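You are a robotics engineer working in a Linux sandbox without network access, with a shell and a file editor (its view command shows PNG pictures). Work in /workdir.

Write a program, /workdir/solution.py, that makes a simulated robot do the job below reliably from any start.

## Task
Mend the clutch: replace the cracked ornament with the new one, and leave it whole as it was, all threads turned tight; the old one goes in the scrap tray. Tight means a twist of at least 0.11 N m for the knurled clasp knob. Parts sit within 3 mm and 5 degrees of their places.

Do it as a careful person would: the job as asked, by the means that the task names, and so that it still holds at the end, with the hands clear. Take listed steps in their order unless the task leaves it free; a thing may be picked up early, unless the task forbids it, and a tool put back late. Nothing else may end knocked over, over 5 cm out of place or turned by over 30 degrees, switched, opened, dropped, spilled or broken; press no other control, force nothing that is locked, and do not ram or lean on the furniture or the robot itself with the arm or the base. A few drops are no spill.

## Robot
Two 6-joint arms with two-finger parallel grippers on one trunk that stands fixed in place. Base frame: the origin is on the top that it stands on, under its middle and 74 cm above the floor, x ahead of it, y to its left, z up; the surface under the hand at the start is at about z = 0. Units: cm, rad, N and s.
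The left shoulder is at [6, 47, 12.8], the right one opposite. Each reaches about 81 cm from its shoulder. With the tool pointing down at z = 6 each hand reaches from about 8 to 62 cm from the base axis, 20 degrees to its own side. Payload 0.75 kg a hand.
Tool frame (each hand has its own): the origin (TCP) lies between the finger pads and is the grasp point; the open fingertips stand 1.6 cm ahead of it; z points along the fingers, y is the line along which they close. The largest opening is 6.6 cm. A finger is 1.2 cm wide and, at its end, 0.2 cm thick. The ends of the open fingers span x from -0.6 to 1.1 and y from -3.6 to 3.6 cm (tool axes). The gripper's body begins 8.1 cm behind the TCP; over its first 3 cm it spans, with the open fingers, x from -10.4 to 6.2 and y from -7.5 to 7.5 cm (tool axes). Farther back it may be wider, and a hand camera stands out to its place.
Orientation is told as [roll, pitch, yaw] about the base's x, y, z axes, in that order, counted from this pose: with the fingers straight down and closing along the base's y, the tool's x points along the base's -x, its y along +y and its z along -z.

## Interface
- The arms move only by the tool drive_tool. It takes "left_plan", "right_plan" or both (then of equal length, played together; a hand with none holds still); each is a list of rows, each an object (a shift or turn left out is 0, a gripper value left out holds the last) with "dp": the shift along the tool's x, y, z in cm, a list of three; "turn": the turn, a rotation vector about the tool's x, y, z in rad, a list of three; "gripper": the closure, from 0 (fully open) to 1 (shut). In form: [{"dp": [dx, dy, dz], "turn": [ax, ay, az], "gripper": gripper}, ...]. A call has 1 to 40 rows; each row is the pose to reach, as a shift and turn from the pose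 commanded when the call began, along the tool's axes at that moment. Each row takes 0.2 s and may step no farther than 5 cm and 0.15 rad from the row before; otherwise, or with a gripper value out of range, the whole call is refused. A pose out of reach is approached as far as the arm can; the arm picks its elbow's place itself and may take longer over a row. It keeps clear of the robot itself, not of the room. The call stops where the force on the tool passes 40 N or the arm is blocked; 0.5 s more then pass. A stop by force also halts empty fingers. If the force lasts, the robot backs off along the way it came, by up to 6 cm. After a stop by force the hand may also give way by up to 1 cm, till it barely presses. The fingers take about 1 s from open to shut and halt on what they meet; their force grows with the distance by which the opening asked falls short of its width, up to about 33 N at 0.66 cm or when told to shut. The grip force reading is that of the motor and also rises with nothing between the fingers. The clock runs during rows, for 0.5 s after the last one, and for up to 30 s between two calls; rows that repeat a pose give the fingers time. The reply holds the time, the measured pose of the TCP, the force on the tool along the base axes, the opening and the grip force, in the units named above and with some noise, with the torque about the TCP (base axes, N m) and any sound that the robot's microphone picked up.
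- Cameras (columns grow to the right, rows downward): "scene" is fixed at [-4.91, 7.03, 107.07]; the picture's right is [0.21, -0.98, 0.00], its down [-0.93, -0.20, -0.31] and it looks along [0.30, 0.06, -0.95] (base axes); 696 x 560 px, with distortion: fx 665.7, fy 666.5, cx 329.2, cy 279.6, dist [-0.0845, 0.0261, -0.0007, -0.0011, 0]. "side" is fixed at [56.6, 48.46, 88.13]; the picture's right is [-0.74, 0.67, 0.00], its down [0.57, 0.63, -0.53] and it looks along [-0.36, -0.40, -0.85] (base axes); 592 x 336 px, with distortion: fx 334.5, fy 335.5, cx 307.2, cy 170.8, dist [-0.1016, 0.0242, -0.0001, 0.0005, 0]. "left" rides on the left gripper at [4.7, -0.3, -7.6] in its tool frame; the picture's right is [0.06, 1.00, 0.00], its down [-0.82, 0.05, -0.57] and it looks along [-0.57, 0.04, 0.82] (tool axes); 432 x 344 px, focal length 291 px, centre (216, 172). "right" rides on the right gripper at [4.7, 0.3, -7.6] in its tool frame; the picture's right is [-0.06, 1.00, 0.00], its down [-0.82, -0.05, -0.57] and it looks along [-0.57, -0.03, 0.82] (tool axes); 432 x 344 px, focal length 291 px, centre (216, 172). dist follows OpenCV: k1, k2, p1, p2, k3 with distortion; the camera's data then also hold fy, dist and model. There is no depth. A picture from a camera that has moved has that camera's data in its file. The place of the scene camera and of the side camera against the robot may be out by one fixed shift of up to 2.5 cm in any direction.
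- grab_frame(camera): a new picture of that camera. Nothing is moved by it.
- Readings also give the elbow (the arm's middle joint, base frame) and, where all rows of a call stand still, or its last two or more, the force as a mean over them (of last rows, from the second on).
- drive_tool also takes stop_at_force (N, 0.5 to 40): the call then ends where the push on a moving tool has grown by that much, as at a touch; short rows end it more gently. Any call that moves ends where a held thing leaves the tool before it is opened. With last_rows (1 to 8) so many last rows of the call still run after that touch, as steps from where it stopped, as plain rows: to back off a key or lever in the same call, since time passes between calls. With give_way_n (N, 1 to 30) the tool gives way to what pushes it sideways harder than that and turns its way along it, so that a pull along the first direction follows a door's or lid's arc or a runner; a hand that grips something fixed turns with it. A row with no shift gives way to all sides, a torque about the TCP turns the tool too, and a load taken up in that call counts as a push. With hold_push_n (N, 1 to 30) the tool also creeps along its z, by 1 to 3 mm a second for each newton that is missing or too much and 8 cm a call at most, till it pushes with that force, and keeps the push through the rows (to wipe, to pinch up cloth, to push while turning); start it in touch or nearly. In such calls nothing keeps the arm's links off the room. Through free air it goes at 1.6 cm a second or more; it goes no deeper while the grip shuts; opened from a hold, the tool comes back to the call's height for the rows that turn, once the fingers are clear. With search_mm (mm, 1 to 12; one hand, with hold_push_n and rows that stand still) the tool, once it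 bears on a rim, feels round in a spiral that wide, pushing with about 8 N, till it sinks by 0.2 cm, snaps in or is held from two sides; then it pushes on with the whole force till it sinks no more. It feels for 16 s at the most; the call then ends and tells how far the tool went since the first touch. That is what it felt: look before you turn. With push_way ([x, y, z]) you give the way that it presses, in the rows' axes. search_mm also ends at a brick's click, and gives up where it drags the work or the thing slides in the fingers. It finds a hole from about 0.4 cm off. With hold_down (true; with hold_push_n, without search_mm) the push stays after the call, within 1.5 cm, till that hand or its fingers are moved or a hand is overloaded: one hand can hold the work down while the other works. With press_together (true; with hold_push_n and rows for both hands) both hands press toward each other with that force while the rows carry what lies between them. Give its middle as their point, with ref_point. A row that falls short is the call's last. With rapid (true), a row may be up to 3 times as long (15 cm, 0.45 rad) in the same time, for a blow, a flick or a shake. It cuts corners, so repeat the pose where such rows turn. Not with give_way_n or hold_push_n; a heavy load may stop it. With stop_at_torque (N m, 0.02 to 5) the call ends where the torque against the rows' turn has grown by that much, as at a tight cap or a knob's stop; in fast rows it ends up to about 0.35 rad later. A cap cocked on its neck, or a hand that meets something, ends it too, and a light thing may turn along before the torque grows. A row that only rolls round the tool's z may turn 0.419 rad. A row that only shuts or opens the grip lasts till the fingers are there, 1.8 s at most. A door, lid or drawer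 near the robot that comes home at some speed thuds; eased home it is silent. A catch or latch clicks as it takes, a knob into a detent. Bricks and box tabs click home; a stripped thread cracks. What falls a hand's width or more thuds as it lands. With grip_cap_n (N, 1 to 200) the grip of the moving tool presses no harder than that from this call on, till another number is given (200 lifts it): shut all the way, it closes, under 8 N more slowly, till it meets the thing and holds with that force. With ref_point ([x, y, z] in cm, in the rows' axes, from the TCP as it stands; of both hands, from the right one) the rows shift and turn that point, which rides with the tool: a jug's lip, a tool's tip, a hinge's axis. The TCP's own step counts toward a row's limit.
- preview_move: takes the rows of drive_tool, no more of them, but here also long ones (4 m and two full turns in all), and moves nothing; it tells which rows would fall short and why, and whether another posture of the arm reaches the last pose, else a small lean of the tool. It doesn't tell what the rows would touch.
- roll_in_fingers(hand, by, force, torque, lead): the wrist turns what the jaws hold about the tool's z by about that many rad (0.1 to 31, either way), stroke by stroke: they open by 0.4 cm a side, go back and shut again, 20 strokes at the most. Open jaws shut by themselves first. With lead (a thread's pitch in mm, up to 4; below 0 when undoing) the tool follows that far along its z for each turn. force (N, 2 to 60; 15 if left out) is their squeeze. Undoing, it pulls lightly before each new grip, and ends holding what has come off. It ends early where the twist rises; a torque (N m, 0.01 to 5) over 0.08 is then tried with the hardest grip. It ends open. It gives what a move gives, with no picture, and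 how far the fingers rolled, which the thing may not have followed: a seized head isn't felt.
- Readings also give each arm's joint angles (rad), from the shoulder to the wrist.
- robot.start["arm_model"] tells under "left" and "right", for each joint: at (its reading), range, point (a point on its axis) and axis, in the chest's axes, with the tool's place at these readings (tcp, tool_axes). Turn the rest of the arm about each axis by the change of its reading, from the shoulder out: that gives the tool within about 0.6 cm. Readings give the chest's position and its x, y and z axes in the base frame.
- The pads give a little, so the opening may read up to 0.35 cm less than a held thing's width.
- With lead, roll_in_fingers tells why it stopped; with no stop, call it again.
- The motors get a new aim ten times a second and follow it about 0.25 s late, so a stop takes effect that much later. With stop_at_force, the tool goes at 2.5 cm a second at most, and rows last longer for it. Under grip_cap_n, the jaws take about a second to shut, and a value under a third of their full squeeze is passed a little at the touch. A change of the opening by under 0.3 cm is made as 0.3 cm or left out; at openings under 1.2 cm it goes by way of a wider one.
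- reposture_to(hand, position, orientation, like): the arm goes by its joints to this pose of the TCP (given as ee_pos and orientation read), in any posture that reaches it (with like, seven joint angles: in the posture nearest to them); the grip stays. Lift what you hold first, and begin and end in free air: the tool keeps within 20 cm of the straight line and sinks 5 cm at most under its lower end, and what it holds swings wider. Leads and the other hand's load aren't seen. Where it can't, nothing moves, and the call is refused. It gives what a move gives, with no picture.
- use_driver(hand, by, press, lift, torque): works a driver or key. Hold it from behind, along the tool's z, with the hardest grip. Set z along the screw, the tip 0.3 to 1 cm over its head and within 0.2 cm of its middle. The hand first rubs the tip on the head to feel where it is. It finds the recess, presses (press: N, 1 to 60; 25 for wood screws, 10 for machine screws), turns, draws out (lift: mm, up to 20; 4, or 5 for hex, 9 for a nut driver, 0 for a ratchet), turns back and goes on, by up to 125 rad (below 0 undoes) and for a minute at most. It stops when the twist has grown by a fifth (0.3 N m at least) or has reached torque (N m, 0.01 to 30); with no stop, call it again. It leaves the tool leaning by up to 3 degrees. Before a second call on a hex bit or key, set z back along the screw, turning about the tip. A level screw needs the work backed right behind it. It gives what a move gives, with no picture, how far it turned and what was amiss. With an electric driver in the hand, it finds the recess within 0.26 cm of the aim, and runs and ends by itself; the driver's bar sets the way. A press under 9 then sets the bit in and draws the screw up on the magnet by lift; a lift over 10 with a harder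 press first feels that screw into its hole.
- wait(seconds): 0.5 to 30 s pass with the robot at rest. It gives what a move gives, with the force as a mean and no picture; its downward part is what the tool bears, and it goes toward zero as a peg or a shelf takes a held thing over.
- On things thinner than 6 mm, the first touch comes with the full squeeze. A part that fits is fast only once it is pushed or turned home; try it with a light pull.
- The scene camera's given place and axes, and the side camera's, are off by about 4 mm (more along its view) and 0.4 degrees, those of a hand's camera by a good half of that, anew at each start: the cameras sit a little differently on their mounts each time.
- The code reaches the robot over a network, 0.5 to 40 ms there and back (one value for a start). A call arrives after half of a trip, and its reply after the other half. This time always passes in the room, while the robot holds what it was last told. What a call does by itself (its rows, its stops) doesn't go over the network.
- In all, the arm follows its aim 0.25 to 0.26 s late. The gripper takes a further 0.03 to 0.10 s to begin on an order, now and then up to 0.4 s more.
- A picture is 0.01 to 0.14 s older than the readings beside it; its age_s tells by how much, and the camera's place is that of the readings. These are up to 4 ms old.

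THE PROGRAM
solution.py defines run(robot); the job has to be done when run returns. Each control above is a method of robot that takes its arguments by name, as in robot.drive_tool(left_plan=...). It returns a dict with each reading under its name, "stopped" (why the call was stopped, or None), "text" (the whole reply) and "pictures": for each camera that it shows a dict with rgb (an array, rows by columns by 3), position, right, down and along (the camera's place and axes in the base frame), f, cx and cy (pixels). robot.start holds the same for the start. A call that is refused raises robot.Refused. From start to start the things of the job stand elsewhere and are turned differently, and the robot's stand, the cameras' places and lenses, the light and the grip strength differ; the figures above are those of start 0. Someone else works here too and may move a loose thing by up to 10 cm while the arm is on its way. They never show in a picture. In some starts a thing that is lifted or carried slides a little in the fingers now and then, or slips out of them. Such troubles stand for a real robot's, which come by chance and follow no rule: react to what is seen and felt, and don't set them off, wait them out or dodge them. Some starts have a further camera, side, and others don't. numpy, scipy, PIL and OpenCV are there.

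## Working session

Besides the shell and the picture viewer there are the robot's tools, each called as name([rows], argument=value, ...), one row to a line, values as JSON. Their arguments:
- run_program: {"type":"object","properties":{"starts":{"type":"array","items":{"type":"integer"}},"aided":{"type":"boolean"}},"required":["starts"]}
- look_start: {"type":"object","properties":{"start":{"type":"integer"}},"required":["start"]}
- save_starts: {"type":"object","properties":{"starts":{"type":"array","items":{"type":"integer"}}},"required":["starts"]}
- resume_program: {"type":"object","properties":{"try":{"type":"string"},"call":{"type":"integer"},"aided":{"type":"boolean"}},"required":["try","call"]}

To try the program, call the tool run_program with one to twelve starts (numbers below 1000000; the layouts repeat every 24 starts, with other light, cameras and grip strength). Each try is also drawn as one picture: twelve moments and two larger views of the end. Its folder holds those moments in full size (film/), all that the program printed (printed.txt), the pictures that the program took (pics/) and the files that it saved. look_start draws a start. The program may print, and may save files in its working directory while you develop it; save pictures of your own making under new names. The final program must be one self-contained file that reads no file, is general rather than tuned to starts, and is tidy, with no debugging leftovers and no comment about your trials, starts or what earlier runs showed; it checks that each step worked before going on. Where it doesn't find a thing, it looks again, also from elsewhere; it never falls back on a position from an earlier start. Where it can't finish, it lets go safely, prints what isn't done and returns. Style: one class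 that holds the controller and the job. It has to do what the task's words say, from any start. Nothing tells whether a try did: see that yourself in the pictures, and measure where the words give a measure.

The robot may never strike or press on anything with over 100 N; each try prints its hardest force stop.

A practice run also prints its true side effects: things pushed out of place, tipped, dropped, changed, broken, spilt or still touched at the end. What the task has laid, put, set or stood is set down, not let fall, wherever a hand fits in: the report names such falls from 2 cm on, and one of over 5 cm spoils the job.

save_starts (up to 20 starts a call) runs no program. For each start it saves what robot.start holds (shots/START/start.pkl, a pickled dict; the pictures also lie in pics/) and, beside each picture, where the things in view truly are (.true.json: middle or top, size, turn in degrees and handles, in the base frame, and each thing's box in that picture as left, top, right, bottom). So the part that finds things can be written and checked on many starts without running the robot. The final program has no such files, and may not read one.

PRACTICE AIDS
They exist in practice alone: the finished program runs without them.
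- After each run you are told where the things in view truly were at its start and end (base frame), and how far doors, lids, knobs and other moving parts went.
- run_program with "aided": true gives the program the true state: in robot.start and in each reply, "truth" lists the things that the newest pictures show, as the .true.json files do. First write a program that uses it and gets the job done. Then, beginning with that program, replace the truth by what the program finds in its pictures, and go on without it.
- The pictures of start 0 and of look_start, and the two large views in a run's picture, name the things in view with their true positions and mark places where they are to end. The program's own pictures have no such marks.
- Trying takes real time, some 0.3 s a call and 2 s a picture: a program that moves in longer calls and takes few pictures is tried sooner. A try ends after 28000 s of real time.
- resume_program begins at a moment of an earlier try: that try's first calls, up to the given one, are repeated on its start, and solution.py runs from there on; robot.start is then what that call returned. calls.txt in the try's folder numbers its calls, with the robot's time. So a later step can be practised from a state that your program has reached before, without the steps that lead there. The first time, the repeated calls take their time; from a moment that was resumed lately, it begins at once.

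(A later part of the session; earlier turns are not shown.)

```bash
cd /workdir; sed -n 420,930p src/main.py
```

```text
        shifts = offsets[peaks + 1] + np.clip(finer, -0.5, 0.5)
        found = pixels + shifts[:, None] * normals
        seen = ((pixels > 3) & (pixels < np.array(image.shape[::-1]) - 4)).all(1)
        if usable is not None:
            seen &= usable(apply(frame, points), found)
        good = seen & (peak > 1) & (abs(shifts) < width)
        fit = refine(lambda x: ((project(picture, apply(place(x), points)) - found) * normals).sum(1)[good],
                     fit.x, prior, width)
    fit.hits = int((abs(fit.miss) < 0.8).sum())
    fit.share = fit.hits / max(seen.sum(), 1)
    return fit


def stones(eye):
    """The middles of those stones of an ornament that face `eye`."""
    radius, height = np.repeat(STONE_RINGS, 12, axis=0).T
    angle = np.arange(len(radius)) * STONE_STEP
    points = np.column_stack([radius * np.cos(angle), radius * np.sin(angle), height])
    normals = points * (1, 1, 2.4) + (0, 0, 0.5)
    return points[((eye - points) * normals).sum(1) > 0.3 * norm(eye - points, axis=1) * norm(normals, axis=1)]


def specks(image, radius):
    """The pixels, to a fraction, at which the image has a dark speck of about this radius."""
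    response = cv2.GaussianBlur(image, (0, 0), 1.8 * radius) - cv2.GaussianBlur(image, (0, 0), 0.6 * radius)
    peaks = (response == maximum_filter(response, 5)) & (response > 0.5)
    pixels = np.argwhere(peaks[1:-1, 1:-1])[:, ::-1] + 1.0
    before, peak, after = (sample(response, pixels[:, None] + step * np.eye(2)) for step in (-1, 0, 1))
    return pixels + 0.5 * (before - after) / np.minimum(before + after - 2 * peak, -1e-9)


def fit_stones(picture, image, place, prior, starts):
    """Like fit_edges, for the stones of an ornament, from the most promising of several starts."""
    found = KDTree(specks(image, max(0.075 * picture['f'] / norm(place(starts[0])[:3, 3]), 0.8)))

    def pair(x):
        frame = place(x)
        points = stones(inv(frame)[:3, 3])
        return points, *found.query(project(picture, apply(frame, points)))

    fits = []
    for start in sorted(starts, key=lambda x: np.minimum(pair(x)[1], 6).mean())[:12]:
        fit = SimpleNamespace(x=start)
        for width in (6, 4, 2.5, 1.5, 1.5):
            points, gaps, nearest = pair(fit.x)
            points, pixels = points[gaps < width], found.data[nearest[gaps < width]]
            fit = refine(lambda x: (project(picture, apply(place(x), points)) - pixels).ravel(), fit.x, prior, width)
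        gaps = pair(fit.x)[1]
        fit.hits, fit.share = np.exp(-0.5 * gaps ** 2 / 0.6 ** 2).sum(), (gaps < 0.8).mean()
        fits.append(fit)
    return max(fits, key=lambda fit: fit.hits)


# ------------------------------------------------------------------------------------- robot

class ClutchMender:
    """The controller of both arms, and the job. A step that fails raises RuntimeError."""

    def __init__(self, robot):
        self.robot = robot
        self.reading = robot.start
        self.arms = [self.make_arm(name) for name in ('left', 'right')]
        self.cameras = [name for name in ('scene', 'side') if name in robot.start['pictures']]
        self.skew = np.zeros(3)
        self.clutch = self.tray = self.table = None
        ends = [pose((0, 0, HALF_HEIGHT)), pose((0, 0, 0.9), (np.pi, 0, 0))]
        sides = [pose((0, 0, 1.25), (0, 0, turn * np.pi / 4)) @ pose(turn=(0, 1.48, 0)) for turn in range(8)]
        ornament = dict(profile=ORNAMENT_PROFILE, width=3.6, bore=0.33, grip=(0.2, 0, 0.95), seat=1.0, rests=ends)
        self.old = SimpleNamespace(name='cracked ornament', colour='teal', **ornament)
        self.new = SimpleNamespace(name='new ornament', colour='turquoise', **ornament)
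        self.knob = SimpleNamespace(name='knob', colour='gold', profile=KNOB_PROFILE, width=2.45, bore=0,
                                    grip=(0.1, 0, 0.85), seat=3.0, rests=ends + sides)
        for part in (self.old, self.new, self.knob):
            part.place, part.fell, part.turns = None, False, cycle((0, 0.8, -0.8))
        self.undone = 0.0
        self.hand_points = np.concatenate([
            list(product(*(np.linspace(a, b, int((b - a) / 2) + 2) for a, b in zip(low, high))))
            for low, high in HAND_BOXES])

    def make_arm(self, name):
        start = self.robot.start
        model = start['arm_model'][name]
        joints = [index for index, axis in enumerate(model['axis']) if any(axis)]
        axes, points, zero = (np.array(model[key], float)[joints] for key in ('axis', 'point', 'at'))
        signs = np.where((1, 0, 0, 1, 0, 1), -np.sign(axes[0, 2]), 1)  # the arms are mirror images
        arm = SimpleNamespace(
            name=name, joints=joints, signs=signs, axes=axes * (signs / norm(axes, axis=1))[:, None],
            points=points, zero=zero * signs, chest=pose(start['chest position']),
            tool=pose(model['tcp'], turn_of(np.transpose(model['tool_axes']))),
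            offsets=np.zeros(6), stuck=np.zeros(2), clutch=None, doubt=None, floor=0.0,
            part=None, held=None, gripped=None, on_stud=False)
        arm.command = self.angles(arm)
        arm.mount = inv(arm.chest @ arm.tool) @ camera_pose(start['pictures'][name])
        arm.home = posture(arm, hand_pose((28, 0.96 * points[0][1], 28), 0, 0))
        return arm

    # Readings

    def angles(self, arm):
        return np.array(self.reading[arm.name + '_joint angles'])[arm.joints] * arm.signs

    def tool(self, arm):
        """Where the tool truly is, as far as the calibration tells."""
        return forward(arm, self.angles(arm) + arm.offsets)

    def opening(self, arm):
        return self.reading[arm.name + '_opening']

    def load(self, arm):
        """The upward push on the tool, the arm's own friction included."""
        return self.reading[arm.name + '_contact_force'][2]

    def twist(self, arm):
        """The torque against tightening, the wrist's own friction included."""
        return -self.tool(arm)[:3, 2] @ self.reading[arm.name + '_moment']

    def grab(self, camera):
        return self.robot.grab_frame(camera=camera)['pictures'][camera]

    def holds(self, arm, part):
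        return -1.1 < self.opening(arm) - part.width < 0.5 and self.reading[arm.name + '_grasp_force'] > 3

    def foot(self, arm):
        """The middle of the held part's underside, in the clutch's frame."""
        return apply(inv(arm.clutch) @ self.tool(arm) @ arm.held, (0, 0, -HALF_HEIGHT))

    # Moving

    def drive(self, arm, rows, **options):
        """Play rows; tells whether they ran to their end."""
        try:
            self.reading = self.robot.drive_tool(**{arm.name + '_plan': rows}, **options)
        except self.robot.Refused as refusal:
            raise RuntimeError(f'a move was refused: {refusal}') from refusal
        if self.reading['stopped']:
            arm.command = self.angles(arm)
        elif any('out of reach' in key for key in self.reading):
            arm.command = self.angles(arm)
            raise RuntimeError(f'the {arm.name} arm fell short')
        if arm.part and not self.holds(arm, arm.part):
            part, arm.part = arm.part, None
            part.place, part.fell = (self.tool(arm) @ arm.held)[:3, 3] * (1, 1, 0), True
            raise RuntimeError(f'the {part.name} slipped out of the fingers')
        return not self.reading['stopped']

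    def follow(self, arm, command, step=3.0):
        """Take the commanded pose in a straight line to that of these joint angles."""
        path = line(arm, arm.command, command, step)
        for first in range(0, len(path), 20):
            origin = inv(forward(arm, arm.command))
            frames = [origin @ forward(arm, angles) for angles in path[first:first + 20]]
            arm.command = path[first:first + 20][-1]
            rows = [{'dp': frame[:3, 3].tolist(), 'turn': turn_of(frame).tolist()} for frame in frames]
            if not self.drive(arm, rows + rows[-1:] * (len(rows) > 2)):
                raise RuntimeError(f'the {arm.name} arm was stopped: {self.reading["stopped"]}')

    def move(self, arm, goal, step=3.0):
        """Go to true joint angles, allowing for the sag that the arm has now."""
        self.follow(arm, goal - arm.offsets + np.clip(arm.command - self.angles(arm), -0.08, 0.08), step)

    def shift(self, arm, rise, aside=(0, 0)):
        """Move the commanded pose truly up or down, and sideways."""
        angles = self.angles(arm) + arm.offsets
        self.follow(arm, arm.command + inverse(arm, pose((*aside, rise)) @ self.tool(arm), angles) - angles, 1.0)

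    def settle(self, arm, target, tolerance=0.18):
        """Go to a nearby pose, and work off what sag and friction leave of the way."""
        goal = inverse(arm, target, self.angles(arm) + arm.offsets)
        stuck = np.zeros(6, bool)
        for _ in range(9):
            miss = inv(target) @ self.tool(arm)
            if norm(miss[:3, 3]) < tolerance and norm(turn_of(miss)[:2]) < tolerance / 15:
                return
            before = self.angles(arm)
            self.move(arm, goal + stuck * np.clip(goal - arm.offsets - before, -0.003, 0.003), 1.5)
            stuck = abs(self.angles(arm) - before) < 0.001
        if norm((self.tool(arm) - target)[:3, 3]) > 1:
            raise RuntimeError(f'the {arm.name} arm does not get to its place')

    def steer(self, arm, point, target, rise=0.0):
        """Move up or down a little, and a point of the tool toward the z axis of `target`.

        Only the waist and the wrist steer: they have the least friction, and the other joints
        stay ready to go on as they came.
        """
        fine, before = [0, 4], self.angles(arm)
        frame, axes, points = chain(arm, before + arm.offsets)
        slope = np.cross(axes[fine], apply(frame, point) - points[fine]) @ target[:3, :2]
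        error = -solve(slope.T, apply(inv(target) @ frame, point)[:2])
        change = inverse(arm, raised(frame, rise), before + arm.offsets) - before - arm.offsets
        change[fine] += 0.8 * error + arm.stuck * np.clip(error / 2, -0.002, 0.002)
        self.follow(arm, arm.command + change)
        arm.stuck = abs(self.angles(arm) - before)[fine] < 0.001

    def centre(self, arm, point, target, tolerance):
        """Bring a point of the tool onto the z axis of `target`."""
        for count in range(12):
            if norm(apply(inv(target) @ self.tool(arm), point)[:2]) < tolerance * (1 + count / 10):
                break
            self.steer(arm, point, target)

    def slide(self, arm, point, target, height, tolerance=0.12, step=0.3):
        """Run a point of the tool along the z axis of `target` up or down to a height above it.

        Ends early, pressing lightly, where it meets something; tells whether it got to the height.
        """
        def level():
            return apply(inv(target) @ self.tool(arm), point)[2]

        way = np.sign(height - level())
        pressed, firm = 0.0, 11.0
        while way * (height - level()) > 0.06:
            before = level()
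            stride = min(step, max(way * (height - before), 0.12))
            if way < 0 and self.load(arm) > firm - 3:
                self.shift(arm, -stride)
            else:
                self.steer(arm, point, target, way * stride)
            gone = way * (level() - before)
            pressed += stride - gone
            if pressed > 1.6 or way < 0 and self.load(arm) > firm:
                self.shift(arm, -way * min(pressed, 2 * step) / 2)
                return False
            if gone > 0.5 * stride:
                pressed, firm = 0.0, np.clip(self.load(arm) + 5, 7.5, firm)
                self.centre(arm, point, target, tolerance)
        return True

    def roll(self, arm, angle, step=0.4, **options):
        """Roll the last joint to an angle, a lower one to tighten. Tells whether it got there."""
        turn = arm.command[5] - angle
        count = int(abs(turn) / step) + 1
        arm.command = np.r_[arm.command[:5], angle]
        return self.drive(arm, [{'turn': [0, 0, turn * row / count]} for row in range(1, count + 1)], **options)

    def open_to(self, arm, width):
        arm.part = None
        self.drive(arm, [{'gripper': max(0.0, 1 - width / FULL_OPENING)}])

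    def grasp(self, arm, part, frame):
        """Shut the fingers on a part that has this pose."""
        arm.held = arm.gripped = inv(self.tool(arm)) @ frame
        self.drive(arm, [{'gripper': 1.0}])
        if not self.holds(arm, part):
            raise RuntimeError(f'the fingers did not get hold of the {part.name}')
        arm.part, arm.on_stud = part, frame[2, 3] > PLATE_HEIGHT / 2

    # Planning

    def clearance(self, arm, angles):
        """The least distance of the hand and the forearm from what stands on the table."""
        frame, _, joints = chain(arm, angles)
        hand = apply(frame, self.hand_points)
        points = np.vstack([hand, np.linspace(joints[2], joints[4], 12)])
        gaps = [norm(points[:, :2], axis=1) - np.where(points[:, 2] < 9, 5.5, 2.5)]
        if self.table:
            feet = points * (1 - 0.5 * points[:, 2:] / norm(points, axis=1, keepdims=True))  # it leans away
            gaps.append(np.maximum(self.look_up(self.table.from_paper, feet), points[:, 2] - 27))
        if self.clutch is not None:
            gaps += [box_distance(points, raised(self.clutch, -6), (8.5, 2.4, 5.5)) + 0.5,
                     box_distance(points, raised(self.clutch, -10), (10.5, 4.5, 2)),
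                     box_distance(points, raised(self.clutch, 1), (1, 1, 2)) + 1.5]
        if self.tray is not None:
            walls = abs(box_distance(points, self.tray, (*TRAY_HALF, 50)))
            gaps.append(np.maximum(walls, points[:, 2] - arm.floor - TRAY_RIM + 0.5))
        for part in (self.knob, self.old, self.new):
            if part.place is not None and part is not arm.part and norm(apply(inv(frame), part.place)[:2]) > 2.2:
                gaps.append(norm(points - part.place, axis=1) - part.width / 2 + 0.6)
        return (np.min(gaps, axis=0) - np.where(np.arange(len(points)) < len(hand), 0, 3.5)).min()

    def look_up(self, layer, points):
        return sample(layer, (points[:, :2] - self.table.points[0, 0, :2]) / self.table.cell)

    def ease(self, arm, frame, rise):
        """How roomy and easy a tool pose is, and the way down to it from `rise` above."""
        high = posture(arm, raised(frame, rise))
        low = posture(arm, frame) if rise and high is not None else high
        gap = -np.inf if low is None else self.clearance(arm, low)
        return min(gap, 2.0) + 2 * min(high[2] - 0.75, 0) if gap > 0.2 else -np.inf

    def choose_yaw(self, arm, point, lean, held, rise=0.0, wish=lambda yaw: 0):
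        """The merit and yaw of the best way to have `held` at `point` and `rise` above it."""
        ahead = bearing(arm, point)
        return max((self.ease(arm, hand_pose(point, yaw, lean, held), rise) - 0.15 * abs(yaw - ahead)
                    - abs(lean) + wish(yaw), yaw) for yaw in ahead + np.arange(-2.4, 2.5, 0.3))

    def broadside(self, yaw):
        """A wish for the camera to face the clutch's long side, where it sees the most."""
        return -abs(self.clutch[:2, 0] @ (np.cos(yaw), np.sin(yaw)))

    def plan(self, part, places, arms, leans=LEANS):
        """The arm, the lean of its tool and a yaw for each place that suit the part best, or None."""
        best, highest = None, -np.inf
        for arm, lean in product(arms, leans):
            merits, yaws = zip(*(self.choose_yaw(arm, place, lean, part.grip, 4.5,
                                                 lambda yaw: self.broadside(yaw) * (place[2] > PLATE_HEIGHT))
                                 for place in places))
            merit = min(merits) + 0.1 * sum(merits)
            if merit > highest:
                best, highest = SimpleNamespace(arm=arm, lean=lean, yaws=yaws), merit
        return best

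    def grip_pose(self, arm, part, point, lean, held=None):
        """A good tool pose for having a part at a point."""
        plan = self.plan(part, [point], [arm], [lean])
        if not plan:
            raise RuntimeError(f'the {arm.name} hand has no room for the {part.name} there')
        return hand_pose(point, plan.yaws[0], lean, part.grip if held is None else held)

    def righting_grip(self, arm, part):
        """A tool pose for taking an overturned part, and the lean that then brings it nearest to standing."""
        heading, tilt = np.arctan2(part.rest[1, 2], part.rest[0, 2]), np.arccos(part.rest[2, 2])
        ways = [(heading, tilt), (heading + np.pi, -tilt), (heading + np.pi / 2, 0), (heading - np.pi / 2, 0)]
        if tilt > 2.3:
            ways = [(yaw, np.pi) for yaw in np.arange(0, 2 * np.pi, np.pi / 8)]
        choices = []
        for (yaw, turn), lean in product(ways, np.linspace(LOWEST_LEANS[0], 0.55, 8)):
            frame = hand_pose(apply(part.rest, WAIST), yaw, lean, (0.35, 0, 1.0))
            release = np.clip(lean + turn, *LOWEST_LEANS)
            merit = self.ease(arm, frame, 4.5) + 4 * min(abs(release - lean), abs(turn) - 0.2) - 0.5 * abs(lean)
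            choices.append((merit, frame, release))
        merit, frame, release = max(choices, key=lambda choice: choice[0])
        if merit == -np.inf:
            raise RuntimeError(f'the {arm.name} hand has no room to set the {part.name} upright')
        return frame, release

    def nearest(self, point):
        return min(self.arms, key=lambda arm: norm((point - arm.points[0])[:2]))

    def aloft(self, arm, angles):
        """The posture above this one from which the hand passes over everything."""
        frame = forward(arm, angles)
        frame = raised(frame, max(arm.floor + TRAVEL_HEIGHT - frame[2, 3], 0))
        heading = bearing(arm, frame[:3, 3])
        outward = Rotation.align_vectors([(np.cos(heading), np.sin(heading), -1)], [frame[:3, 2]])[0].as_rotvec()
        for share in np.linspace(0, 1, 9):
            target = nudged(frame, np.r_[0, 0, 0, share * outward @ frame[:3, :3]])
            high = inverse(arm, target, angles)
            if slack(arm, np.r_[high[:5], 0]) > 0.12 and abs(forward(arm, high) - target).max() < 0.01:
                return np.r_[high[:5], np.clip(high[5], -2.9, 2.9)]
        raise RuntimeError(f'the {arm.name} arm cannot rise here')

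    def travel(self, arm, target):
        """Go up, over and down to a pose, by way of open ground where the straight line is tight."""
        goal, here = posture(arm, target), self.angles(arm) + arm.offsets
        if goal is None:
            raise RuntimeError(f'the {arm.name} arm does not reach that far')
        up, over = self.aloft(arm, here), self.aloft(arm, goal)
        routes = [[goal]] * bool(norm((target - self.tool(arm))[:2, 3]) < 4) + [[up, over, goal]]
        for share in (0.5, 0.8):
            point = (forward(arm, up) * (1 - share) + forward(arm, over) * share)[:3, 3]
            between = posture(arm, hand_pose((22, *point[1:]), bearing(arm, point), 0.3))
            routes += [[up, between, over, goal]] if between is not None else []

        def room(route):
            path = [angles for leg in zip([here] + route, route) for angles in line(arm, *leg, 2)]
            return round(min(min(1.5, self.clearance(arm, angles), 20 * slack(arm, angles)) for angles in path), 1)

        for angles in max(routes, key=room):
            if abs(angles - here).max() > 0.01:
                self.move(arm, angles)
                here = angles

    def park(self, *arms):
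        for arm in arms:
            if abs(self.angles(arm) + arm.offsets - arm.home).max() > 0.15:
                self.travel(arm, forward(arm, arm.home))

    def use(self, arm):
        """Clear the way for an arm, and calibrate it when it is first needed."""
        self.park(*(other for other in self.arms if other is not arm))
        if arm.clutch is None and self.clutch is not None:
            self.calibrate(arm)

    def face(self, arm, point, distance, turn=0.0, steep=False):
        """Point the hand's camera at a point, from about `turn` off the arm's own direction."""
        held = apply(arm.mount, (0, -distance * (0.3 if steep else 0.08), distance))

        def wish(yaw):
            return -0.6 * abs(yaw - bearing(arm, point) - turn) - 3 * lean * steep

        choices = []
        for lean in (-0.2, 0, 0.2, 0.4, 0.6)[not steep:]:
            choices.append((*self.choose_yaw(arm, point, lean, held, wish=wish), lean))
        merit, yaw, lean = max(choices)
        if merit == -np.inf:
            raise RuntimeError(f'the {arm.name} hand cannot look there')
        self.travel(arm, hand_pose(point, yaw, lean, held))

    # Seeing from afar

    def fixed_view(self, camera, height):
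        """A fresh map of the work area at a height, from a fixed camera."""
        picture = self.grab(camera)
        return overhead(picture, pose(self.skew) @ camera_pose(picture), (25, 0, height), 48, 0.15)

    def hand_view(self, arm, point, height):
        """A fresh map round a point at a height, from a hand's camera."""
        return overhead(self.grab(arm.name), self.tool(arm) @ arm.mount, (*point[:2], arm.floor + height), 26, 0.15)

    def views(self, height, near):
        """One map after another: from the fixed cameras, then from the hands, near a point first."""
        self.park(*self.arms)
        for camera in self.cameras:
            yield self.fixed_view(camera, height)
        lookouts = np.array(list(product((8, 22, 38), (-27, -9, 9, 27), [height])))
        for point in sorted(lookouts, key=lambda point: norm((point - near)[:2])):
            arm = next((arm for arm in self.arms if arm.part), self.nearest(point))
            self.use(arm)
            try:
                self.face(arm, point, 30)
            except RuntimeError:
                continue
            yield self.hand_view(arm, point, height)

    def search(self, name, height, near, detect):
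        """What `detect` first makes out on one map after another."""
        for view in self.views(height, (20, 0, 0) if near is None else near):
            found = detect(view)
            if found is not None:
                return found
        raise RuntimeError(f'the {name} is not to be seen')

    def find(self, part):
        """Look for a part on the table, and note its place."""
        def detect(view):
            points = patches(view, part)
            on_clutch = hidden(points, view.eye, raised(self.clutch, -1)[:3, 3], (4, 4, 6))
            points = points[~on_clutch & (norm(points, axis=1) < 65)]
            return min(points, key=lambda point: 0 if part.place is None else norm(point - part.place), default=None)

        part.place = self.search(part.name, HALF_HEIGHT, part.place, detect)

    def find_tray(self):
        self.tray = self.search('tray', TRAY_RIM, None if self.tray is None else self.tray[:3, 3], tray_on)

    def map_table(self):
        """Map the bare table and the things of paper that stand on it."""
        self.park(*self.arms)
        table = self.fixed_view('scene', 0)
        paper = cv2.morphologyEx(coloured(table, 'paper'), cv2.MORPH_OPEN, disc(table, 1.0))
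        bare = cv2.morphologyEx(coloured(table, 'wood'), cv2.MORPH_CLOSE, disc(table, 0.3))
        table.from_paper = cv2.distanceTransform(1 - paper, cv2.DIST_L2, 3) * table.cell
        table.room = cv2.distanceTransform(bare, cv2.DIST_L2, 3) * table.cell
        self.table = table

    def free_spot(self, arm, part, lean):
        """A roomy place on the bare table, near the clutch, for a part to wait."""
        points = self.table.points[::14, ::14].reshape(-1, 3) + (0, 0, arm.floor + HALF_HEIGHT)
        room = self.look_up(self.table.room, points)
        for other in (self.knob, self.old, self.new):
            if other is not part and other.place is not None:
                room = np.minimum(room, norm((points - other.place)[:, :2], axis=1) - 2)
        room = np.minimum(room, box_distance(points, self.tray, (*TRAY_HALF, 50)))
        reach = norm((points - self.nearest(self.clutch[:3, 3]).points[0])[:, :2], axis=1)
        merits = (np.minimum(room, 7) - 0.15 * norm((points - self.clutch[:3, 3])[:, :2], axis=1)
                  - 0.3 * np.maximum(abs(reach - 36) - 10, 0))
        for point in points[np.argsort(-merits)[:200]]:
            if self.choose_yaw(arm, point, lean, part.grip, 4.5)[0] > 1.4 - abs(lean):
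                return point
        raise RuntimeError('there is no free place on the table')

    # Seeing from close by

    def calibrate(self, arm):
        """Find the camera's place on the hand, the joints' offsets and the clutch's place."""
        self.open_to(arm, FULL_OPENING)
        picture = self.grab(arm.name)
        fingers = fit_edges(picture, -channels(picture).max(0) / 8, finger_edges,
                            lambda x: inv(nudged(arm.mount, x)), spread((0.15, 0.15, 0.3), 0.004), (16, 8, 4, 2, 2))
        mount_doubt = spread((0.15, 0.15, 0.3), 0.004)
        if fingers.share > 0.6:
            arm.mount, mount_doubt = nudged(arm.mount, fingers.x), fingers.covariance + spread(0.03, 0.001)
        prior = block_diag(spread(0.012, 0.05), mount_doubt, spread((3, 3, 0.5), (0.003, 0.003, 0.2)))
        good = 0
        for turn, distance in ((0, 24), (1.0, 19), (-1.0, 19), (0.5, 27), (-0.5, 22), (1.5, 22)):
            self.face(arm, self.clutch[:3, 3], distance, turn)
            good += self.watch_clutch(arm) if good else self.first_sight(arm, prior)
            if good == 3:
                arm.floor = arm.clutch[2, 3] - PLATE_HEIGHT
                return
        arm.clutch = None
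        raise RuntimeError(f'the {arm.name} camera does not make out the clutch')

    def fit_clutch(self, arm, picture, clutch, prior, widths, start=None):
        """Fit changes of the joint offsets, the camera's place and the clutch's pose to a picture."""
        _, green, blue = channels(picture)
        outlines = [project(picture, apply(inv(arm.mount), finger(side, self.opening(arm)))) for side in (-1, 1)]
        fingers = cv2.dilate(cv2.fillPoly(0 * blue, np.int32(outlines), 1), np.ones((7, 7)))
        angles = self.angles(arm) + arm.offsets

        def usable(points, pixels):
            clear = sample(fingers, pixels) == 0
            if arm.part:
                middle = apply(inv(arm.mount), arm.held[:3, 3])
                clear &= ~hidden(points, np.zeros(3), middle, arm.part.width / 2 + 0.3)
            return clear

        def place(x):
            return inv(forward(arm, angles + x[:6]) @ nudged(arm.mount, x[6:12])) @ nudged(clutch, x[12:])

        return fit_edges(picture, (blue - green) / 8, clutch_edges, place, prior, widths, start, usable)

    def adopt(self, arm, clutch, fit):
        """Take over a fit of the clutch if it is a good one, and tell whether it was."""
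        if fit.share < 0.6 or fit.hits < 35:
            return False
        arm.offsets = arm.offsets + fit.x[:6]
        arm.mount = nudged(arm.mount, fit.x[6:12])
        arm.clutch = self.clutch = nudged(clutch, fit.x[12:])
        arm.doubt = fit.covariance
```

```bash
cd /workdir; sed -n 930,1440p src/main.py
```

```text
        arm.doubt = fit.covariance
        return True

    def first_sight(self, arm, prior):
        """Make out the clutch with an arm whose wrist may still be off by several degrees."""
        picture, tries = self.grab(arm.name), []
        yaw = np.arctan2(self.clutch[1, 0], self.clutch[0, 0])
        for roll, pitch, flip in product((0, -0.06, 0.06), (0, -0.06, 0.06), (0, np.pi)):
            offsets, clutch = np.array([0, 0, 0, roll, pitch, 0]), pose(self.clutch[:3, 3], (0, 0, yaw + flip))
            camera = forward(arm, self.angles(arm) + arm.offsets + offsets) @ arm.mount
            view = overhead(picture, camera, apply(clutch, (0, 0, TOP)), 18, 0.15)
            change = inv(clutch) @ clutch_on(view, yaw + flip + np.linspace(-0.2, 0.2, 11), -np.inf)
            start = np.r_[offsets, np.zeros(6), change[:3, 3], turn_of(change)]
            tries.append((clutch, self.fit_clutch(arm, picture, clutch, prior, (8, 5, 3, 2, 2), start)))
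        return self.adopt(arm, *max(tries, key=lambda entry: entry[1].hits * entry[1].share))

    def watch_clutch(self, arm, picture=None, touched=False):
        """Bring the clutch's pose up to date; it has some play in its holder."""
        picture = picture or self.grab(arm.name)
        play = spread(0.25, 0.015) if touched else spread(0.04, 0.002)
        prior = arm.doubt + block_diag(np.zeros((12, 12)), play)
        fits = [self.fit_clutch(arm, picture, arm.clutch, prior, widths)
                for widths in ((4, 3, 2, 2), (12, 8, 5, 3, 2, 2), (24, 16, 8, 5, 3, 2, 2))]
        return self.adopt(arm, arm.clutch, max(fits, key=lambda fit: fit.hits))

    def fit_part(self, arm, picture, part, guess, prior):
        """Fit a part's pose in the tool frame, from a guess at it; gives its frame, a score and if it is good."""
        red, green, blue = channels(picture)
        image = 40 * (red - blue) / (red + blue + 30) if part is self.knob else ((green + blue) / 2 - red) / 6

        def usable(points, _pixels):
            return abs(apply(arm.mount, points)[:, 1]) < (self.opening(arm) / 2 - 0.05 if arm.part else np.inf)

        def place(x):
            return inv(arm.mount) @ nudged(guess, x)

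        fits = [fit_edges(picture, image, lambda eye: part_edges(part, eye), place, prior, widths, usable=usable)
                for widths in ((5, 3, 2, 2), (16, 10, 6, 4, 2, 2), (30, 20, 10, 6, 4, 2, 2))]
        fit = max(fits, key=lambda fit: fit.hits)
        found = SimpleNamespace(frame=nudged(guess, fit.x), score=fit.hits + len(fit.miss), share=fit.share,
                                good=fit.share > 0.45 and fit.hits > 25)
        eye = inv(place(fit.x))[:3, 3]
        if part is self.knob and -0.94 < eye[2] / norm(eye) < -0.5:
            found.score += 70 if hole_contrast(picture, place(fit.x)) > 1.5 else -70
        if part is self.new:
            starts = [np.r_[fit.x[:3] + depth * eye / 10,
                            turn_of(pose(turn=tilt * guess[1, :3]) @ pose(turn=(0, 0, spin * STONE_STEP)))]
                      for depth in (-0.3, 0, 0.3) for spin in np.arange(-0.5, 0.5, 1 / 16)
                      for tilt in (np.arange(-0.6, 0.65, 0.1) if arm.part else [0])]
            fit = fit_stones(picture, image, place, prior + spread(0, (0, 0, 1)), starts)
            found.score += 4 * fit.hits
            if fit.share > 0.55 and fit.hits > 10:
                found.frame, found.good = nudged(guess, fit.x), True
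            elif arm.part:
                found.good = False
        return found

    def watch_held(self, arm, picture):
        """Measure anew how the part sits in the fingers; the ornaments swivel between them."""
        if arm.part is self.new:
            found = self.fit_part(arm, picture, arm.part, arm.held, spread(0.3, 0.2))
        else:
            found = self.fit_part(arm, picture, arm.part, arm.gripped, spread(0.2, 0.01))
        if found.good:
            arm.held = found.frame
        return found.good

    def watch_both(self, arm, touched=False):
        """Measure the held part and the clutch in one picture; tells whether both were made out."""
        picture = self.grab(arm.name)
        return self.watch_held(arm, picture) & self.watch_clutch(arm, picture, touched)

    def fit_resting(self, arm, picture, part, guess):
        """Fit the pose of a part that lies on the table; if it stands, it stands straight."""
        rock = 0.002 if guess[2, 2] > 0.9 else 0.06
        axes = np.kron(np.eye(2), guess[:3, :3])
        prior = axes.T @ spread((0.4, 0.4, 0.25), (rock, rock, 0.3)) @ axes
        found = self.fit_part(arm, picture, part, inv(self.tool(arm)) @ guess, prior)
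        found.frame = self.tool(arm) @ found.frame
        return found

    def spot(self, arm, part):
        """Note where and which way up a part lies; tells whether it was seen.

        The first look takes in the surroundings; the second is from above, where the outlines differ most.
        """
        scores = 20.0 * (np.arange(len(part.rests)) == 0)
        turn = next(part.turns)
        for distance, steep in ((20, False), (14, True)):
            ground = arm.floor + TRAY_FLOOR * self.in_tray(part.place)
            expected = np.r_[part.place[:2], ground + HALF_HEIGHT]
            self.face(arm, expected, distance, turn, steep)
            picture = self.grab(arm.name)
            view = overhead(picture, self.tool(arm) @ arm.mount, expected, 14, 0.08)
            point = min(patches(view, part, expected), key=lambda point: norm(point - expected), default=None)
            if point is None:
                return False
            fits = [self.fit_resting(arm, picture, part, pose((*point[:2], ground)) @ rest) for rest in part.rests]
            scores += [fit.score for fit in fits]
            found = fits[scores.argmax()]
            part.rest, part.place = found.frame, found.frame[:3, 3]
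        return found.good

    def stays(self, arm, part):
        """Measure a spotted part's place anew; tells whether it still lies there."""
        found = self.fit_resting(arm, self.grab(arm.name), part, part.rest)
        if found.share < 0.25 or norm((found.frame - part.rest)[:2, 3]) > 0.8:
            return False
        part.rest, part.place = found.frame, found.frame[:3, 3]
        return True

    def height_on_stud(self, arm, part):
        """How high above its seat a part sits on the stud, or None if it is not seen there."""
        for turn in (0, 0.8):
            self.face(arm, self.seat(arm, part)[:3, 3], 15, turn)
            picture = self.grab(arm.name)
            if self.watch_clutch(arm, picture, True):
                guess = inv(self.tool(arm)) @ self.seat(arm, part, 0.2)
                found = self.fit_part(arm, picture, part, guess, spread((0.05, 0.05, 0.3), 0.01))
                miss = (inv(guess) @ found.frame)[:3, 3]
                if found.good and norm(miss[:2]) < 0.5:
                    return miss[2] + 0.2
        return None

    # Handling

    def seat(self, arm, part, height=0.0):
        """The pose of a part on the stud, `height` above its seat."""
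        return arm.clutch @ pose((0, 0, part.seat + height))

    def reach_table(self, arm, part, target):
        """Put the open fingers round a spotted part; tells whether it is still there."""
        expected = part.place
        self.travel(arm, raised(target, 3))
        self.settle(arm, raised(target, 3), 0.3)
        if not self.stays(arm, part):
            return False
        self.settle(arm, pose(part.place - expected) @ raised(target, 1))
        self.slide(arm, apply(inv(target), expected), pose(part.place), 0, 0.12, 0.4)
        return self.stays(arm, part)

    def pick_up(self, arm, part, lean):
        """Take a part off the table and lift it a little; tells whether the hand now has it.

        A part that has moved is only looked up, and an overturned one only turned toward standing.
        """
        self.use(arm)
        self.open_to(arm, FULL_OPENING)
        expected = part.place
        if not self.spot(arm, part):
            raise RuntimeError(f'the {part.name} is not where it was')
        if norm((part.place - expected)[:2]) > 3 or not self.plan(part, [part.place], [arm], [lean]):
            return False
        standing = part is self.old or part.rest[2, 2] > 0.9
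        if standing:
            target = self.grip_pose(arm, part, part.place, lean)
        else:
            target, release = self.righting_grip(arm, part)
        if not self.reach_table(arm, part, target):
            self.shift(arm, 3)
            return False
        self.grasp(arm, part, pose(part.place) if standing else part.rest)
        self.shift(arm, 3)
        if not standing:
            self.set_aside(arm, release)
        elif part is not self.old and not self.watch_held(arm, self.grab(arm.name)):
            raise RuntimeError(f'the {part.name} does not sit well in the fingers')
        return standing

    def hover(self, arm, point, lean):
        """Bring the held part to just above a point."""
        target = raised(self.grip_pose(arm, arm.part, point, lean, arm.held[:3, 3]), 3.5)
        self.travel(arm, target)
        self.settle(arm, target, 0.4)

    def put_down(self, arm, point):
        """Lower the held part till it rests at the point below it, let go and rise."""
        part = arm.part
        self.slide(arm, arm.held[:3, 3], pose(point), -1.5, 0.4, 0.4)
        frame = self.tool(arm) @ arm.held
        if frame[2, 2] < 0.5:
            self.shift(arm, 0, -1.5 * frame[:2, 2])  # on its rim: roll it on toward its foot
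        part.place = frame[:3, 3]
        self.open_to(arm, part.width + 1.6)
        self.shift(arm, 5)

    def set_aside(self, arm, lean=None):
        """Put the held part on a free place of the table, standing unless another lean is asked for."""
        if lean is None:
            lean = np.clip(np.arctan2(-arm.gripped[0, 2], -arm.gripped[2, 2]), *LOWEST_LEANS)
        point = self.free_spot(arm, arm.part, lean)
        self.hover(arm, point, lean)
        self.put_down(arm, point)

    def fetch(self, part, goal, arms, leans=LEANS):
        """Pick a part off the table in a way that suits a goal, if need be by way of a free place."""
        for _ in range(12):
            plan = self.plan(part, [part.place, goal], arms, leans)
            first = plan or self.plan(part, [part.place], self.arms)
            if not first:
                break
            if self.pick_up(first.arm, part, first.lean):
                if plan:
                    return plan
                self.set_aside(first.arm)
        raise RuntimeError(f'no arm can take the {part.name} there')

    def reach_stud(self, arm, part, lean, height=0.0):
        """Put the open fingers round a part that sits on the stud."""
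        self.open_to(arm, FULL_OPENING)
        origin = self.seat(arm, part, height)
        target = self.grip_pose(arm, part, origin[:3, 3], lean)
        self.travel(arm, raised(target, 3))
        if not self.watch_clutch(arm, touched=True):
            raise RuntimeError('the clutch is not made out from close by')
        self.settle(arm, pose((self.seat(arm, part, height) - origin)[:3, 3]) @ raised(target, 1.2))
        self.watch_clutch(arm)
        if not self.slide(arm, part.grip, self.seat(arm, part, height), 0):
            raise RuntimeError(f'the fingers do not get round the {part.name}')

    def lift_off(self, arm):
        """Draw the held part off the stud; tells whether it came, without the clutch."""
        middle, resting = arm.held[:3, 3], arm.clutch
        start = self.foot(arm)[2] + HALF_HEIGHT
        for rise in (0.6, STUD_LENGTH + HALF_HEIGHT + 0.9 - start):
            risen = self.slide(arm, middle, resting, start + rise, 0.15)
            picture = self.grab(arm.name)
            self.watch_held(arm, picture)
            doubtful = not self.watch_clutch(arm, picture, True) and arm.part is self.knob
            if not risen or doubtful or (arm.clutch - resting)[2, 3] > 0.5 * rise:
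                self.slide(arm, middle, resting, start - 0.1, 0.2)
                self.watch_clutch(arm, touched=True)
                return False
        arm.on_stud = False
        return True

    def offer(self, arm, yaw, lean):
        """Lower the held part onto the stud till it rests there."""
        part = arm.part

        def target(rise):
            middle = self.seat(arm, part, STUD_LENGTH + HALF_HEIGHT - part.seat + rise)[:3, 3]
            frame = hand_pose(middle, yaw, lean, arm.held[:3, 3])
            held = inv(arm.clutch) @ frame @ arm.held
            askew = np.cross(held[:3, 2], (0, 0, 1))
            if part is self.new:
                askew[2] = -np.angle(complex(*held[:2, 0]) ** 12) / 12
            return pose(middle, arm.clutch[:3, :3] @ askew) @ pose(-middle) @ frame

        def look(touched=False):
            if not self.watch_both(arm, touched):
                raise RuntimeError(f'the {part.name} and the stud are not made out')
            if (inv(arm.gripped) @ arm.held)[2, 2] < np.cos(0.3):
                raise RuntimeError(f'the {part.name} has swivelled in the fingers')
            return apply(arm.held, (0, 0, -HALF_HEIGHT))

        self.travel(arm, target(3))
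        for _ in range(4):
            look(True)
            self.settle(arm, target(1.8))
            self.slide(arm, look(), arm.clutch, STUD_LENGTH + 0.35)
            foot = look()
            self.centre(arm, foot, arm.clutch, 0.06)
            self.slide(arm, foot, arm.clutch, STUD_LENGTH - 0.5, 0.1, 0.18)
            foot = look(True)
            arm.on_stud = self.caught(arm)
            if arm.on_stud:
                return
            self.slide(arm, foot, arm.clutch, STUD_LENGTH + 1, 1.0, 0.4)
        raise RuntimeError(f'the {part.name} does not go onto the stud')

    def caught(self, arm):
        """Whether the stud has entered the part that was lowered onto it.

        The knob's distance from the camera is uncertain, but the height at which it rests is not.
        """
        foot = self.foot(arm)
        if arm.part is self.new:
            return foot[2] < STUD_LENGTH - 0.25 and norm(foot[:2]) < 0.3
        ray = (inv(arm.clutch) @ self.tool(arm) @ (arm.held - arm.mount))[:3, 3]
        astray = norm((foot + ray * (self.knob.seat + THREAD_LENGTH - HALF_HEIGHT - foot[2]) / ray[2])[:2])
        if 0.18 < astray < 0.4:
            arm.gripped = pose((arm.held - arm.mount)[:3, 3] * (STUD_LENGTH - foot[2]) / ray[2]) @ arm.held
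        return astray <= 0.18

    # Turning the knob

    def regrip(self, arm, angle, offset=0.1):
        """Open, roll the wrist to an angle and grip the knob again, `offset` off the tool's axis."""
        grip = (offset, 0, self.knob.grip[2])
        seat = self.seat(arm, self.knob, np.clip(self.undone / THREAD_ANGLE, 0, 1) * THREAD_LENGTH)
        self.open_to(arm, self.knob.width + 1.6)
        self.roll(arm, angle)
        if abs(apply(inv(seat) @ self.tool(arm), grip)[2]) > 0.25:
            self.slide(arm, grip, seat, 0, 0.2)
        self.centre(arm, grip, seat, 0.11)
        self.grasp(arm, self.knob, seat)

    def stroke(self, arm, angle, step=0.4, **options):
        """Turn the gripped knob by rolling the wrist to an angle; tells whether it got there."""
        before = self.angles(arm)[5]
        free = self.roll(arm, angle, step, **options)
        self.undone += self.angles(arm)[5] - before
        return free

    def start_thread(self, arm, yaw):
        """Set the held knob on the stud and turn it in, till a light pull shows that it has taken."""
        for _ in range(3):
            self.offer(arm, yaw, 0)
            self.undone = THREAD_ANGLE
            self.shift(arm, -0.15)
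            self.stroke(arm, max(arm.command[5] - np.pi, -WRIST_ROLL), 0.15, stop_at_torque=0.1)
            if not self.lift_off(arm):
                return
        raise RuntimeError('the thread does not take the knob')

    def tighten(self, arm):
        """Turn the knob on by small steps; returns the twist that it took, less the wrist's own."""
        self.open_to(arm, self.knob.width + 1.6)
        self.roll(arm, 1.0)
        drag = np.mean([self.roll(arm, 0.95 - 0.05 * count) * self.twist(arm) for count in range(6)])
        self.regrip(arm, arm.command[5], 0.3)
        twists = [0.0]
        for _ in range(16):
            self.stroke(arm, arm.command[5] - 0.05)
            twists.append(self.twist(arm) - drag)
            borne = np.convolve(twists, (0.5, 0.5)).max()
            if borne > AMPLY_TIGHT or twists[-1] < borne - 0.1:
                break
        return borne

    def screw_home(self, arm):
        """Turn the knob in till it bears well over the twist that counts as tight."""
        wanted = AMPLY_TIGHT
        while self.undone > -0.4 * THREAD_ANGLE:
            self.regrip(arm, WRIST_ROLL)
            step = 0.4 if self.undone > 2 * WRIST_ROLL + 3 else 0.14
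            if not self.stroke(arm, -WRIST_ROLL, step, stop_at_torque=0.1):
                wanted = max(wanted - 0.015, TIGHT)
                if self.tighten(arm) > wanted:
                    return
        self.undone = THREAD_ANGLE
        raise RuntimeError('the knob does not turn tight')

    # The job

    def survey(self, again):
        if again:
            self.cameras.reverse()
        self.map_table()
        seen = self.clutch = self.search('clutch', PLATE_HEIGHT + TOP, None, clutch_on)
        arm = self.nearest(self.clutch[:3, 3])
        self.find_tray()
        self.use(arm)
        self.skew = np.clip((arm.clutch - seen)[:3, 3] * (1, 1, 0), -3, 3)
        self.tray = pose(self.skew) @ self.tray
        self.table.points += self.skew

    def take_knob_off(self, again):
        knob, arm = self.knob, self.nearest(self.clutch[:3, 3])
        self.use(arm)
        if again and self.undone > THREAD_ANGLE and self.height_on_stud(arm, knob) is None:
            self.find(knob)
            return
        self.reach_stud(arm, knob, 0, min(self.undone / THREAD_ANGLE, 1) * THREAD_LENGTH)
        if self.undone < 0.5:
            self.regrip(arm, arm.command[5] - 0.3, 0.3)
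            self.stroke(arm, arm.command[5] + 0.6, 0.1)
        else:
            self.regrip(arm, arm.command[5])
        while self.undone < THREAD_ANGLE + 1.5 or not self.lift_off(arm):
            if self.undone > 2 * THREAD_ANGLE:
                self.undone = THREAD_ANGLE
                raise RuntimeError('the knob does not come off')
            self.regrip(arm, -WRIST_ROLL)
            self.stroke(arm, WRIST_ROLL)
        self.set_aside(arm)

    def scrap_old_ornament(self, again):
        old, arm = self.old, self.nearest(self.clutch[:3, 3])
        self.use(arm)
        if again and old.place is not None and self.height_on_stud(arm, old) is None:
            self.find_tray()
            self.find(old)
            fell, old.fell = old.fell, False
            if self.in_tray(old.place) and not fell:
                return
            plan = self.fetch(old, self.tray[:3, 3] + (0, 0, HALF_HEIGHT), self.arms)
        else:
            plan = self.take_old_ornament_off()
        arm = plan.arm
        for margin in (1.2, 1.6, 2.0, 2.4):
            point = np.r_[self.tray[:2, 3], arm.floor + TRAY_FLOOR + HALF_HEIGHT]
            self.hover(arm, point, plan.lean)
            if self.over_tray(arm, margin):
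                break
            self.find_tray()
        else:
            raise RuntimeError('the tray does not keep still')
        self.put_down(arm, point)
        self.face(arm, point, 22)
        if not any(self.in_tray(point) for point in patches(self.hand_view(arm, point, TRAY_FLOOR + HALF_HEIGHT), old)):
            raise RuntimeError('the cracked ornament is not seen in the tray')

    def in_tray(self, points, margin=0.5):
        return box_distance(points, self.tray, (*TRAY_HALF, 50)) < -margin

    def over_tray(self, arm, margin):
        """Whether the hand's camera sees the tray within a margin of where it should be."""
        view = self.hand_view(arm, self.tray[:3, 3], TRAY_RIM)
        inside = self.in_tray(view.points, margin)
        outside = self.in_tray(view.points, -margin - 2) & ~self.in_tray(view.points, -margin)
        red, wood = coloured(view, 'red'), coloured(view, 'wood')
        amiss = (wood & inside | red & outside) & (view.tints[..., 2] > -0.7)
        return red[inside].mean() > 0.1 and not cv2.erode(amiss, disc(view, 0.3)).any()

    def take_old_ornament_off(self):
        """Get the cracked ornament into a hand that can take it to the tray; returns the plan."""
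        old = self.old
        start, goal = apply(self.clutch, (0, 0, old.seat)), self.tray[:3, 3] + (0, 0, HALF_HEIGHT)
        plan = self.plan(old, [start, goal], self.arms)
        first = plan or self.plan(old, [start], self.arms)
        if not first:
            raise RuntimeError('no arm can take the cracked ornament')
        self.use(first.arm)
        self.reach_stud(first.arm, old, first.lean)
        self.grasp(first.arm, old, self.seat(first.arm, old))
        if not self.lift_off(first.arm):
            raise RuntimeError('the cracked ornament sticks on the stud')
        if plan:
            return plan
        self.set_aside(first.arm)
        return self.fetch(old, goal, self.arms)

    def fit_new_ornament(self, again):
        new, arm = self.new, self.nearest(self.clutch[:3, 3])
        if again and new.place is not None:
            self.use(arm)
            if self.height_on_stud(arm, new) is not None:
                return
        self.find(new)
        plan = self.fetch(new, apply(self.clutch, (0, 0, new.seat)), self.arms)
        arm = plan.arm
        self.offer(arm, plan.yaws[1], plan.lean)
        self.slide(arm, apply(arm.held, (0, 0, -HALF_HEIGHT)), arm.clutch, -0.5, 0.15)
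        self.open_to(arm, new.width + 1.6)
        self.shift(arm, 4)
        height = self.height_on_stud(arm, new)
        if height is None or height > 0.4:
            raise RuntimeError('the new ornament is not seen on its seat')

    def put_knob_on(self, again):
        knob, arm = self.knob, self.nearest(self.clutch[:3, 3])
        self.use(arm)
        height = self.height_on_stud(arm, knob) if again else None
        if height is None:
            if again or knob.place is None:
                self.find(knob)
            plan = self.fetch(knob, apply(self.clutch, (0, 0, knob.seat)), [arm], [0])
            self.start_thread(arm, plan.yaws[1])
        else:
            self.undone = np.clip(self.undone, 0, THREAD_ANGLE)
            self.reach_stud(arm, knob, 0, height)
        self.screw_home(arm)
        self.open_to(arm, FULL_OPENING)
        self.shift(arm, 4)
        height = self.height_on_stud(arm, knob)
        if self.undone > 2 * np.pi and (height is None or height > 0.25):
            self.take_knob_off(False)
            raise RuntimeError('the knob jammed on its thread')

    def let_go(self):
        """Get both hands empty and clear of the work without dropping anything."""
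        for arm in self.arms:
            try:
                if arm.part and not arm.on_stud:
                    self.set_aside(arm)
            except RuntimeError as trouble:
                print(f'{trouble}.')
            try:
                if arm.part:
                    self.put_down(arm, (self.tool(arm) @ arm.held)[:3, 3] * (1, 1, 0))
                self.open_to(arm, FULL_OPENING)
                self.park(arm)
            except RuntimeError as trouble:
                print(f'{trouble}.')

    def mend(self):
        steps = [('find the clutch and the tray', self.survey),
                 ('take the knob off', self.take_knob_off),
                 ('put the cracked ornament in the tray', self.scrap_old_ornament),
                 ('fit the new ornament', self.fit_new_ornament),
                 ('screw the knob on tight', self.put_knob_on)]
        failures = 0
        while steps and failures < 10:
            try:
                steps[0][1](failures > 0)
                steps, failures = steps[1:], 0
            except RuntimeError as trouble:
                print(f'Could not {steps[0][0]}: {trouble}.')
                failures += 1
                self.let_go()
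                if failures % 3 == 0:
                    for arm in self.arms:
                        arm.clutch = None
        self.let_go()
        print('Not done: ' + '; '.join(name for name, _ in steps) + '.' if steps else 'The clutch is mended.')


def run(robot):
    ClutchMender(robot).mend()
```

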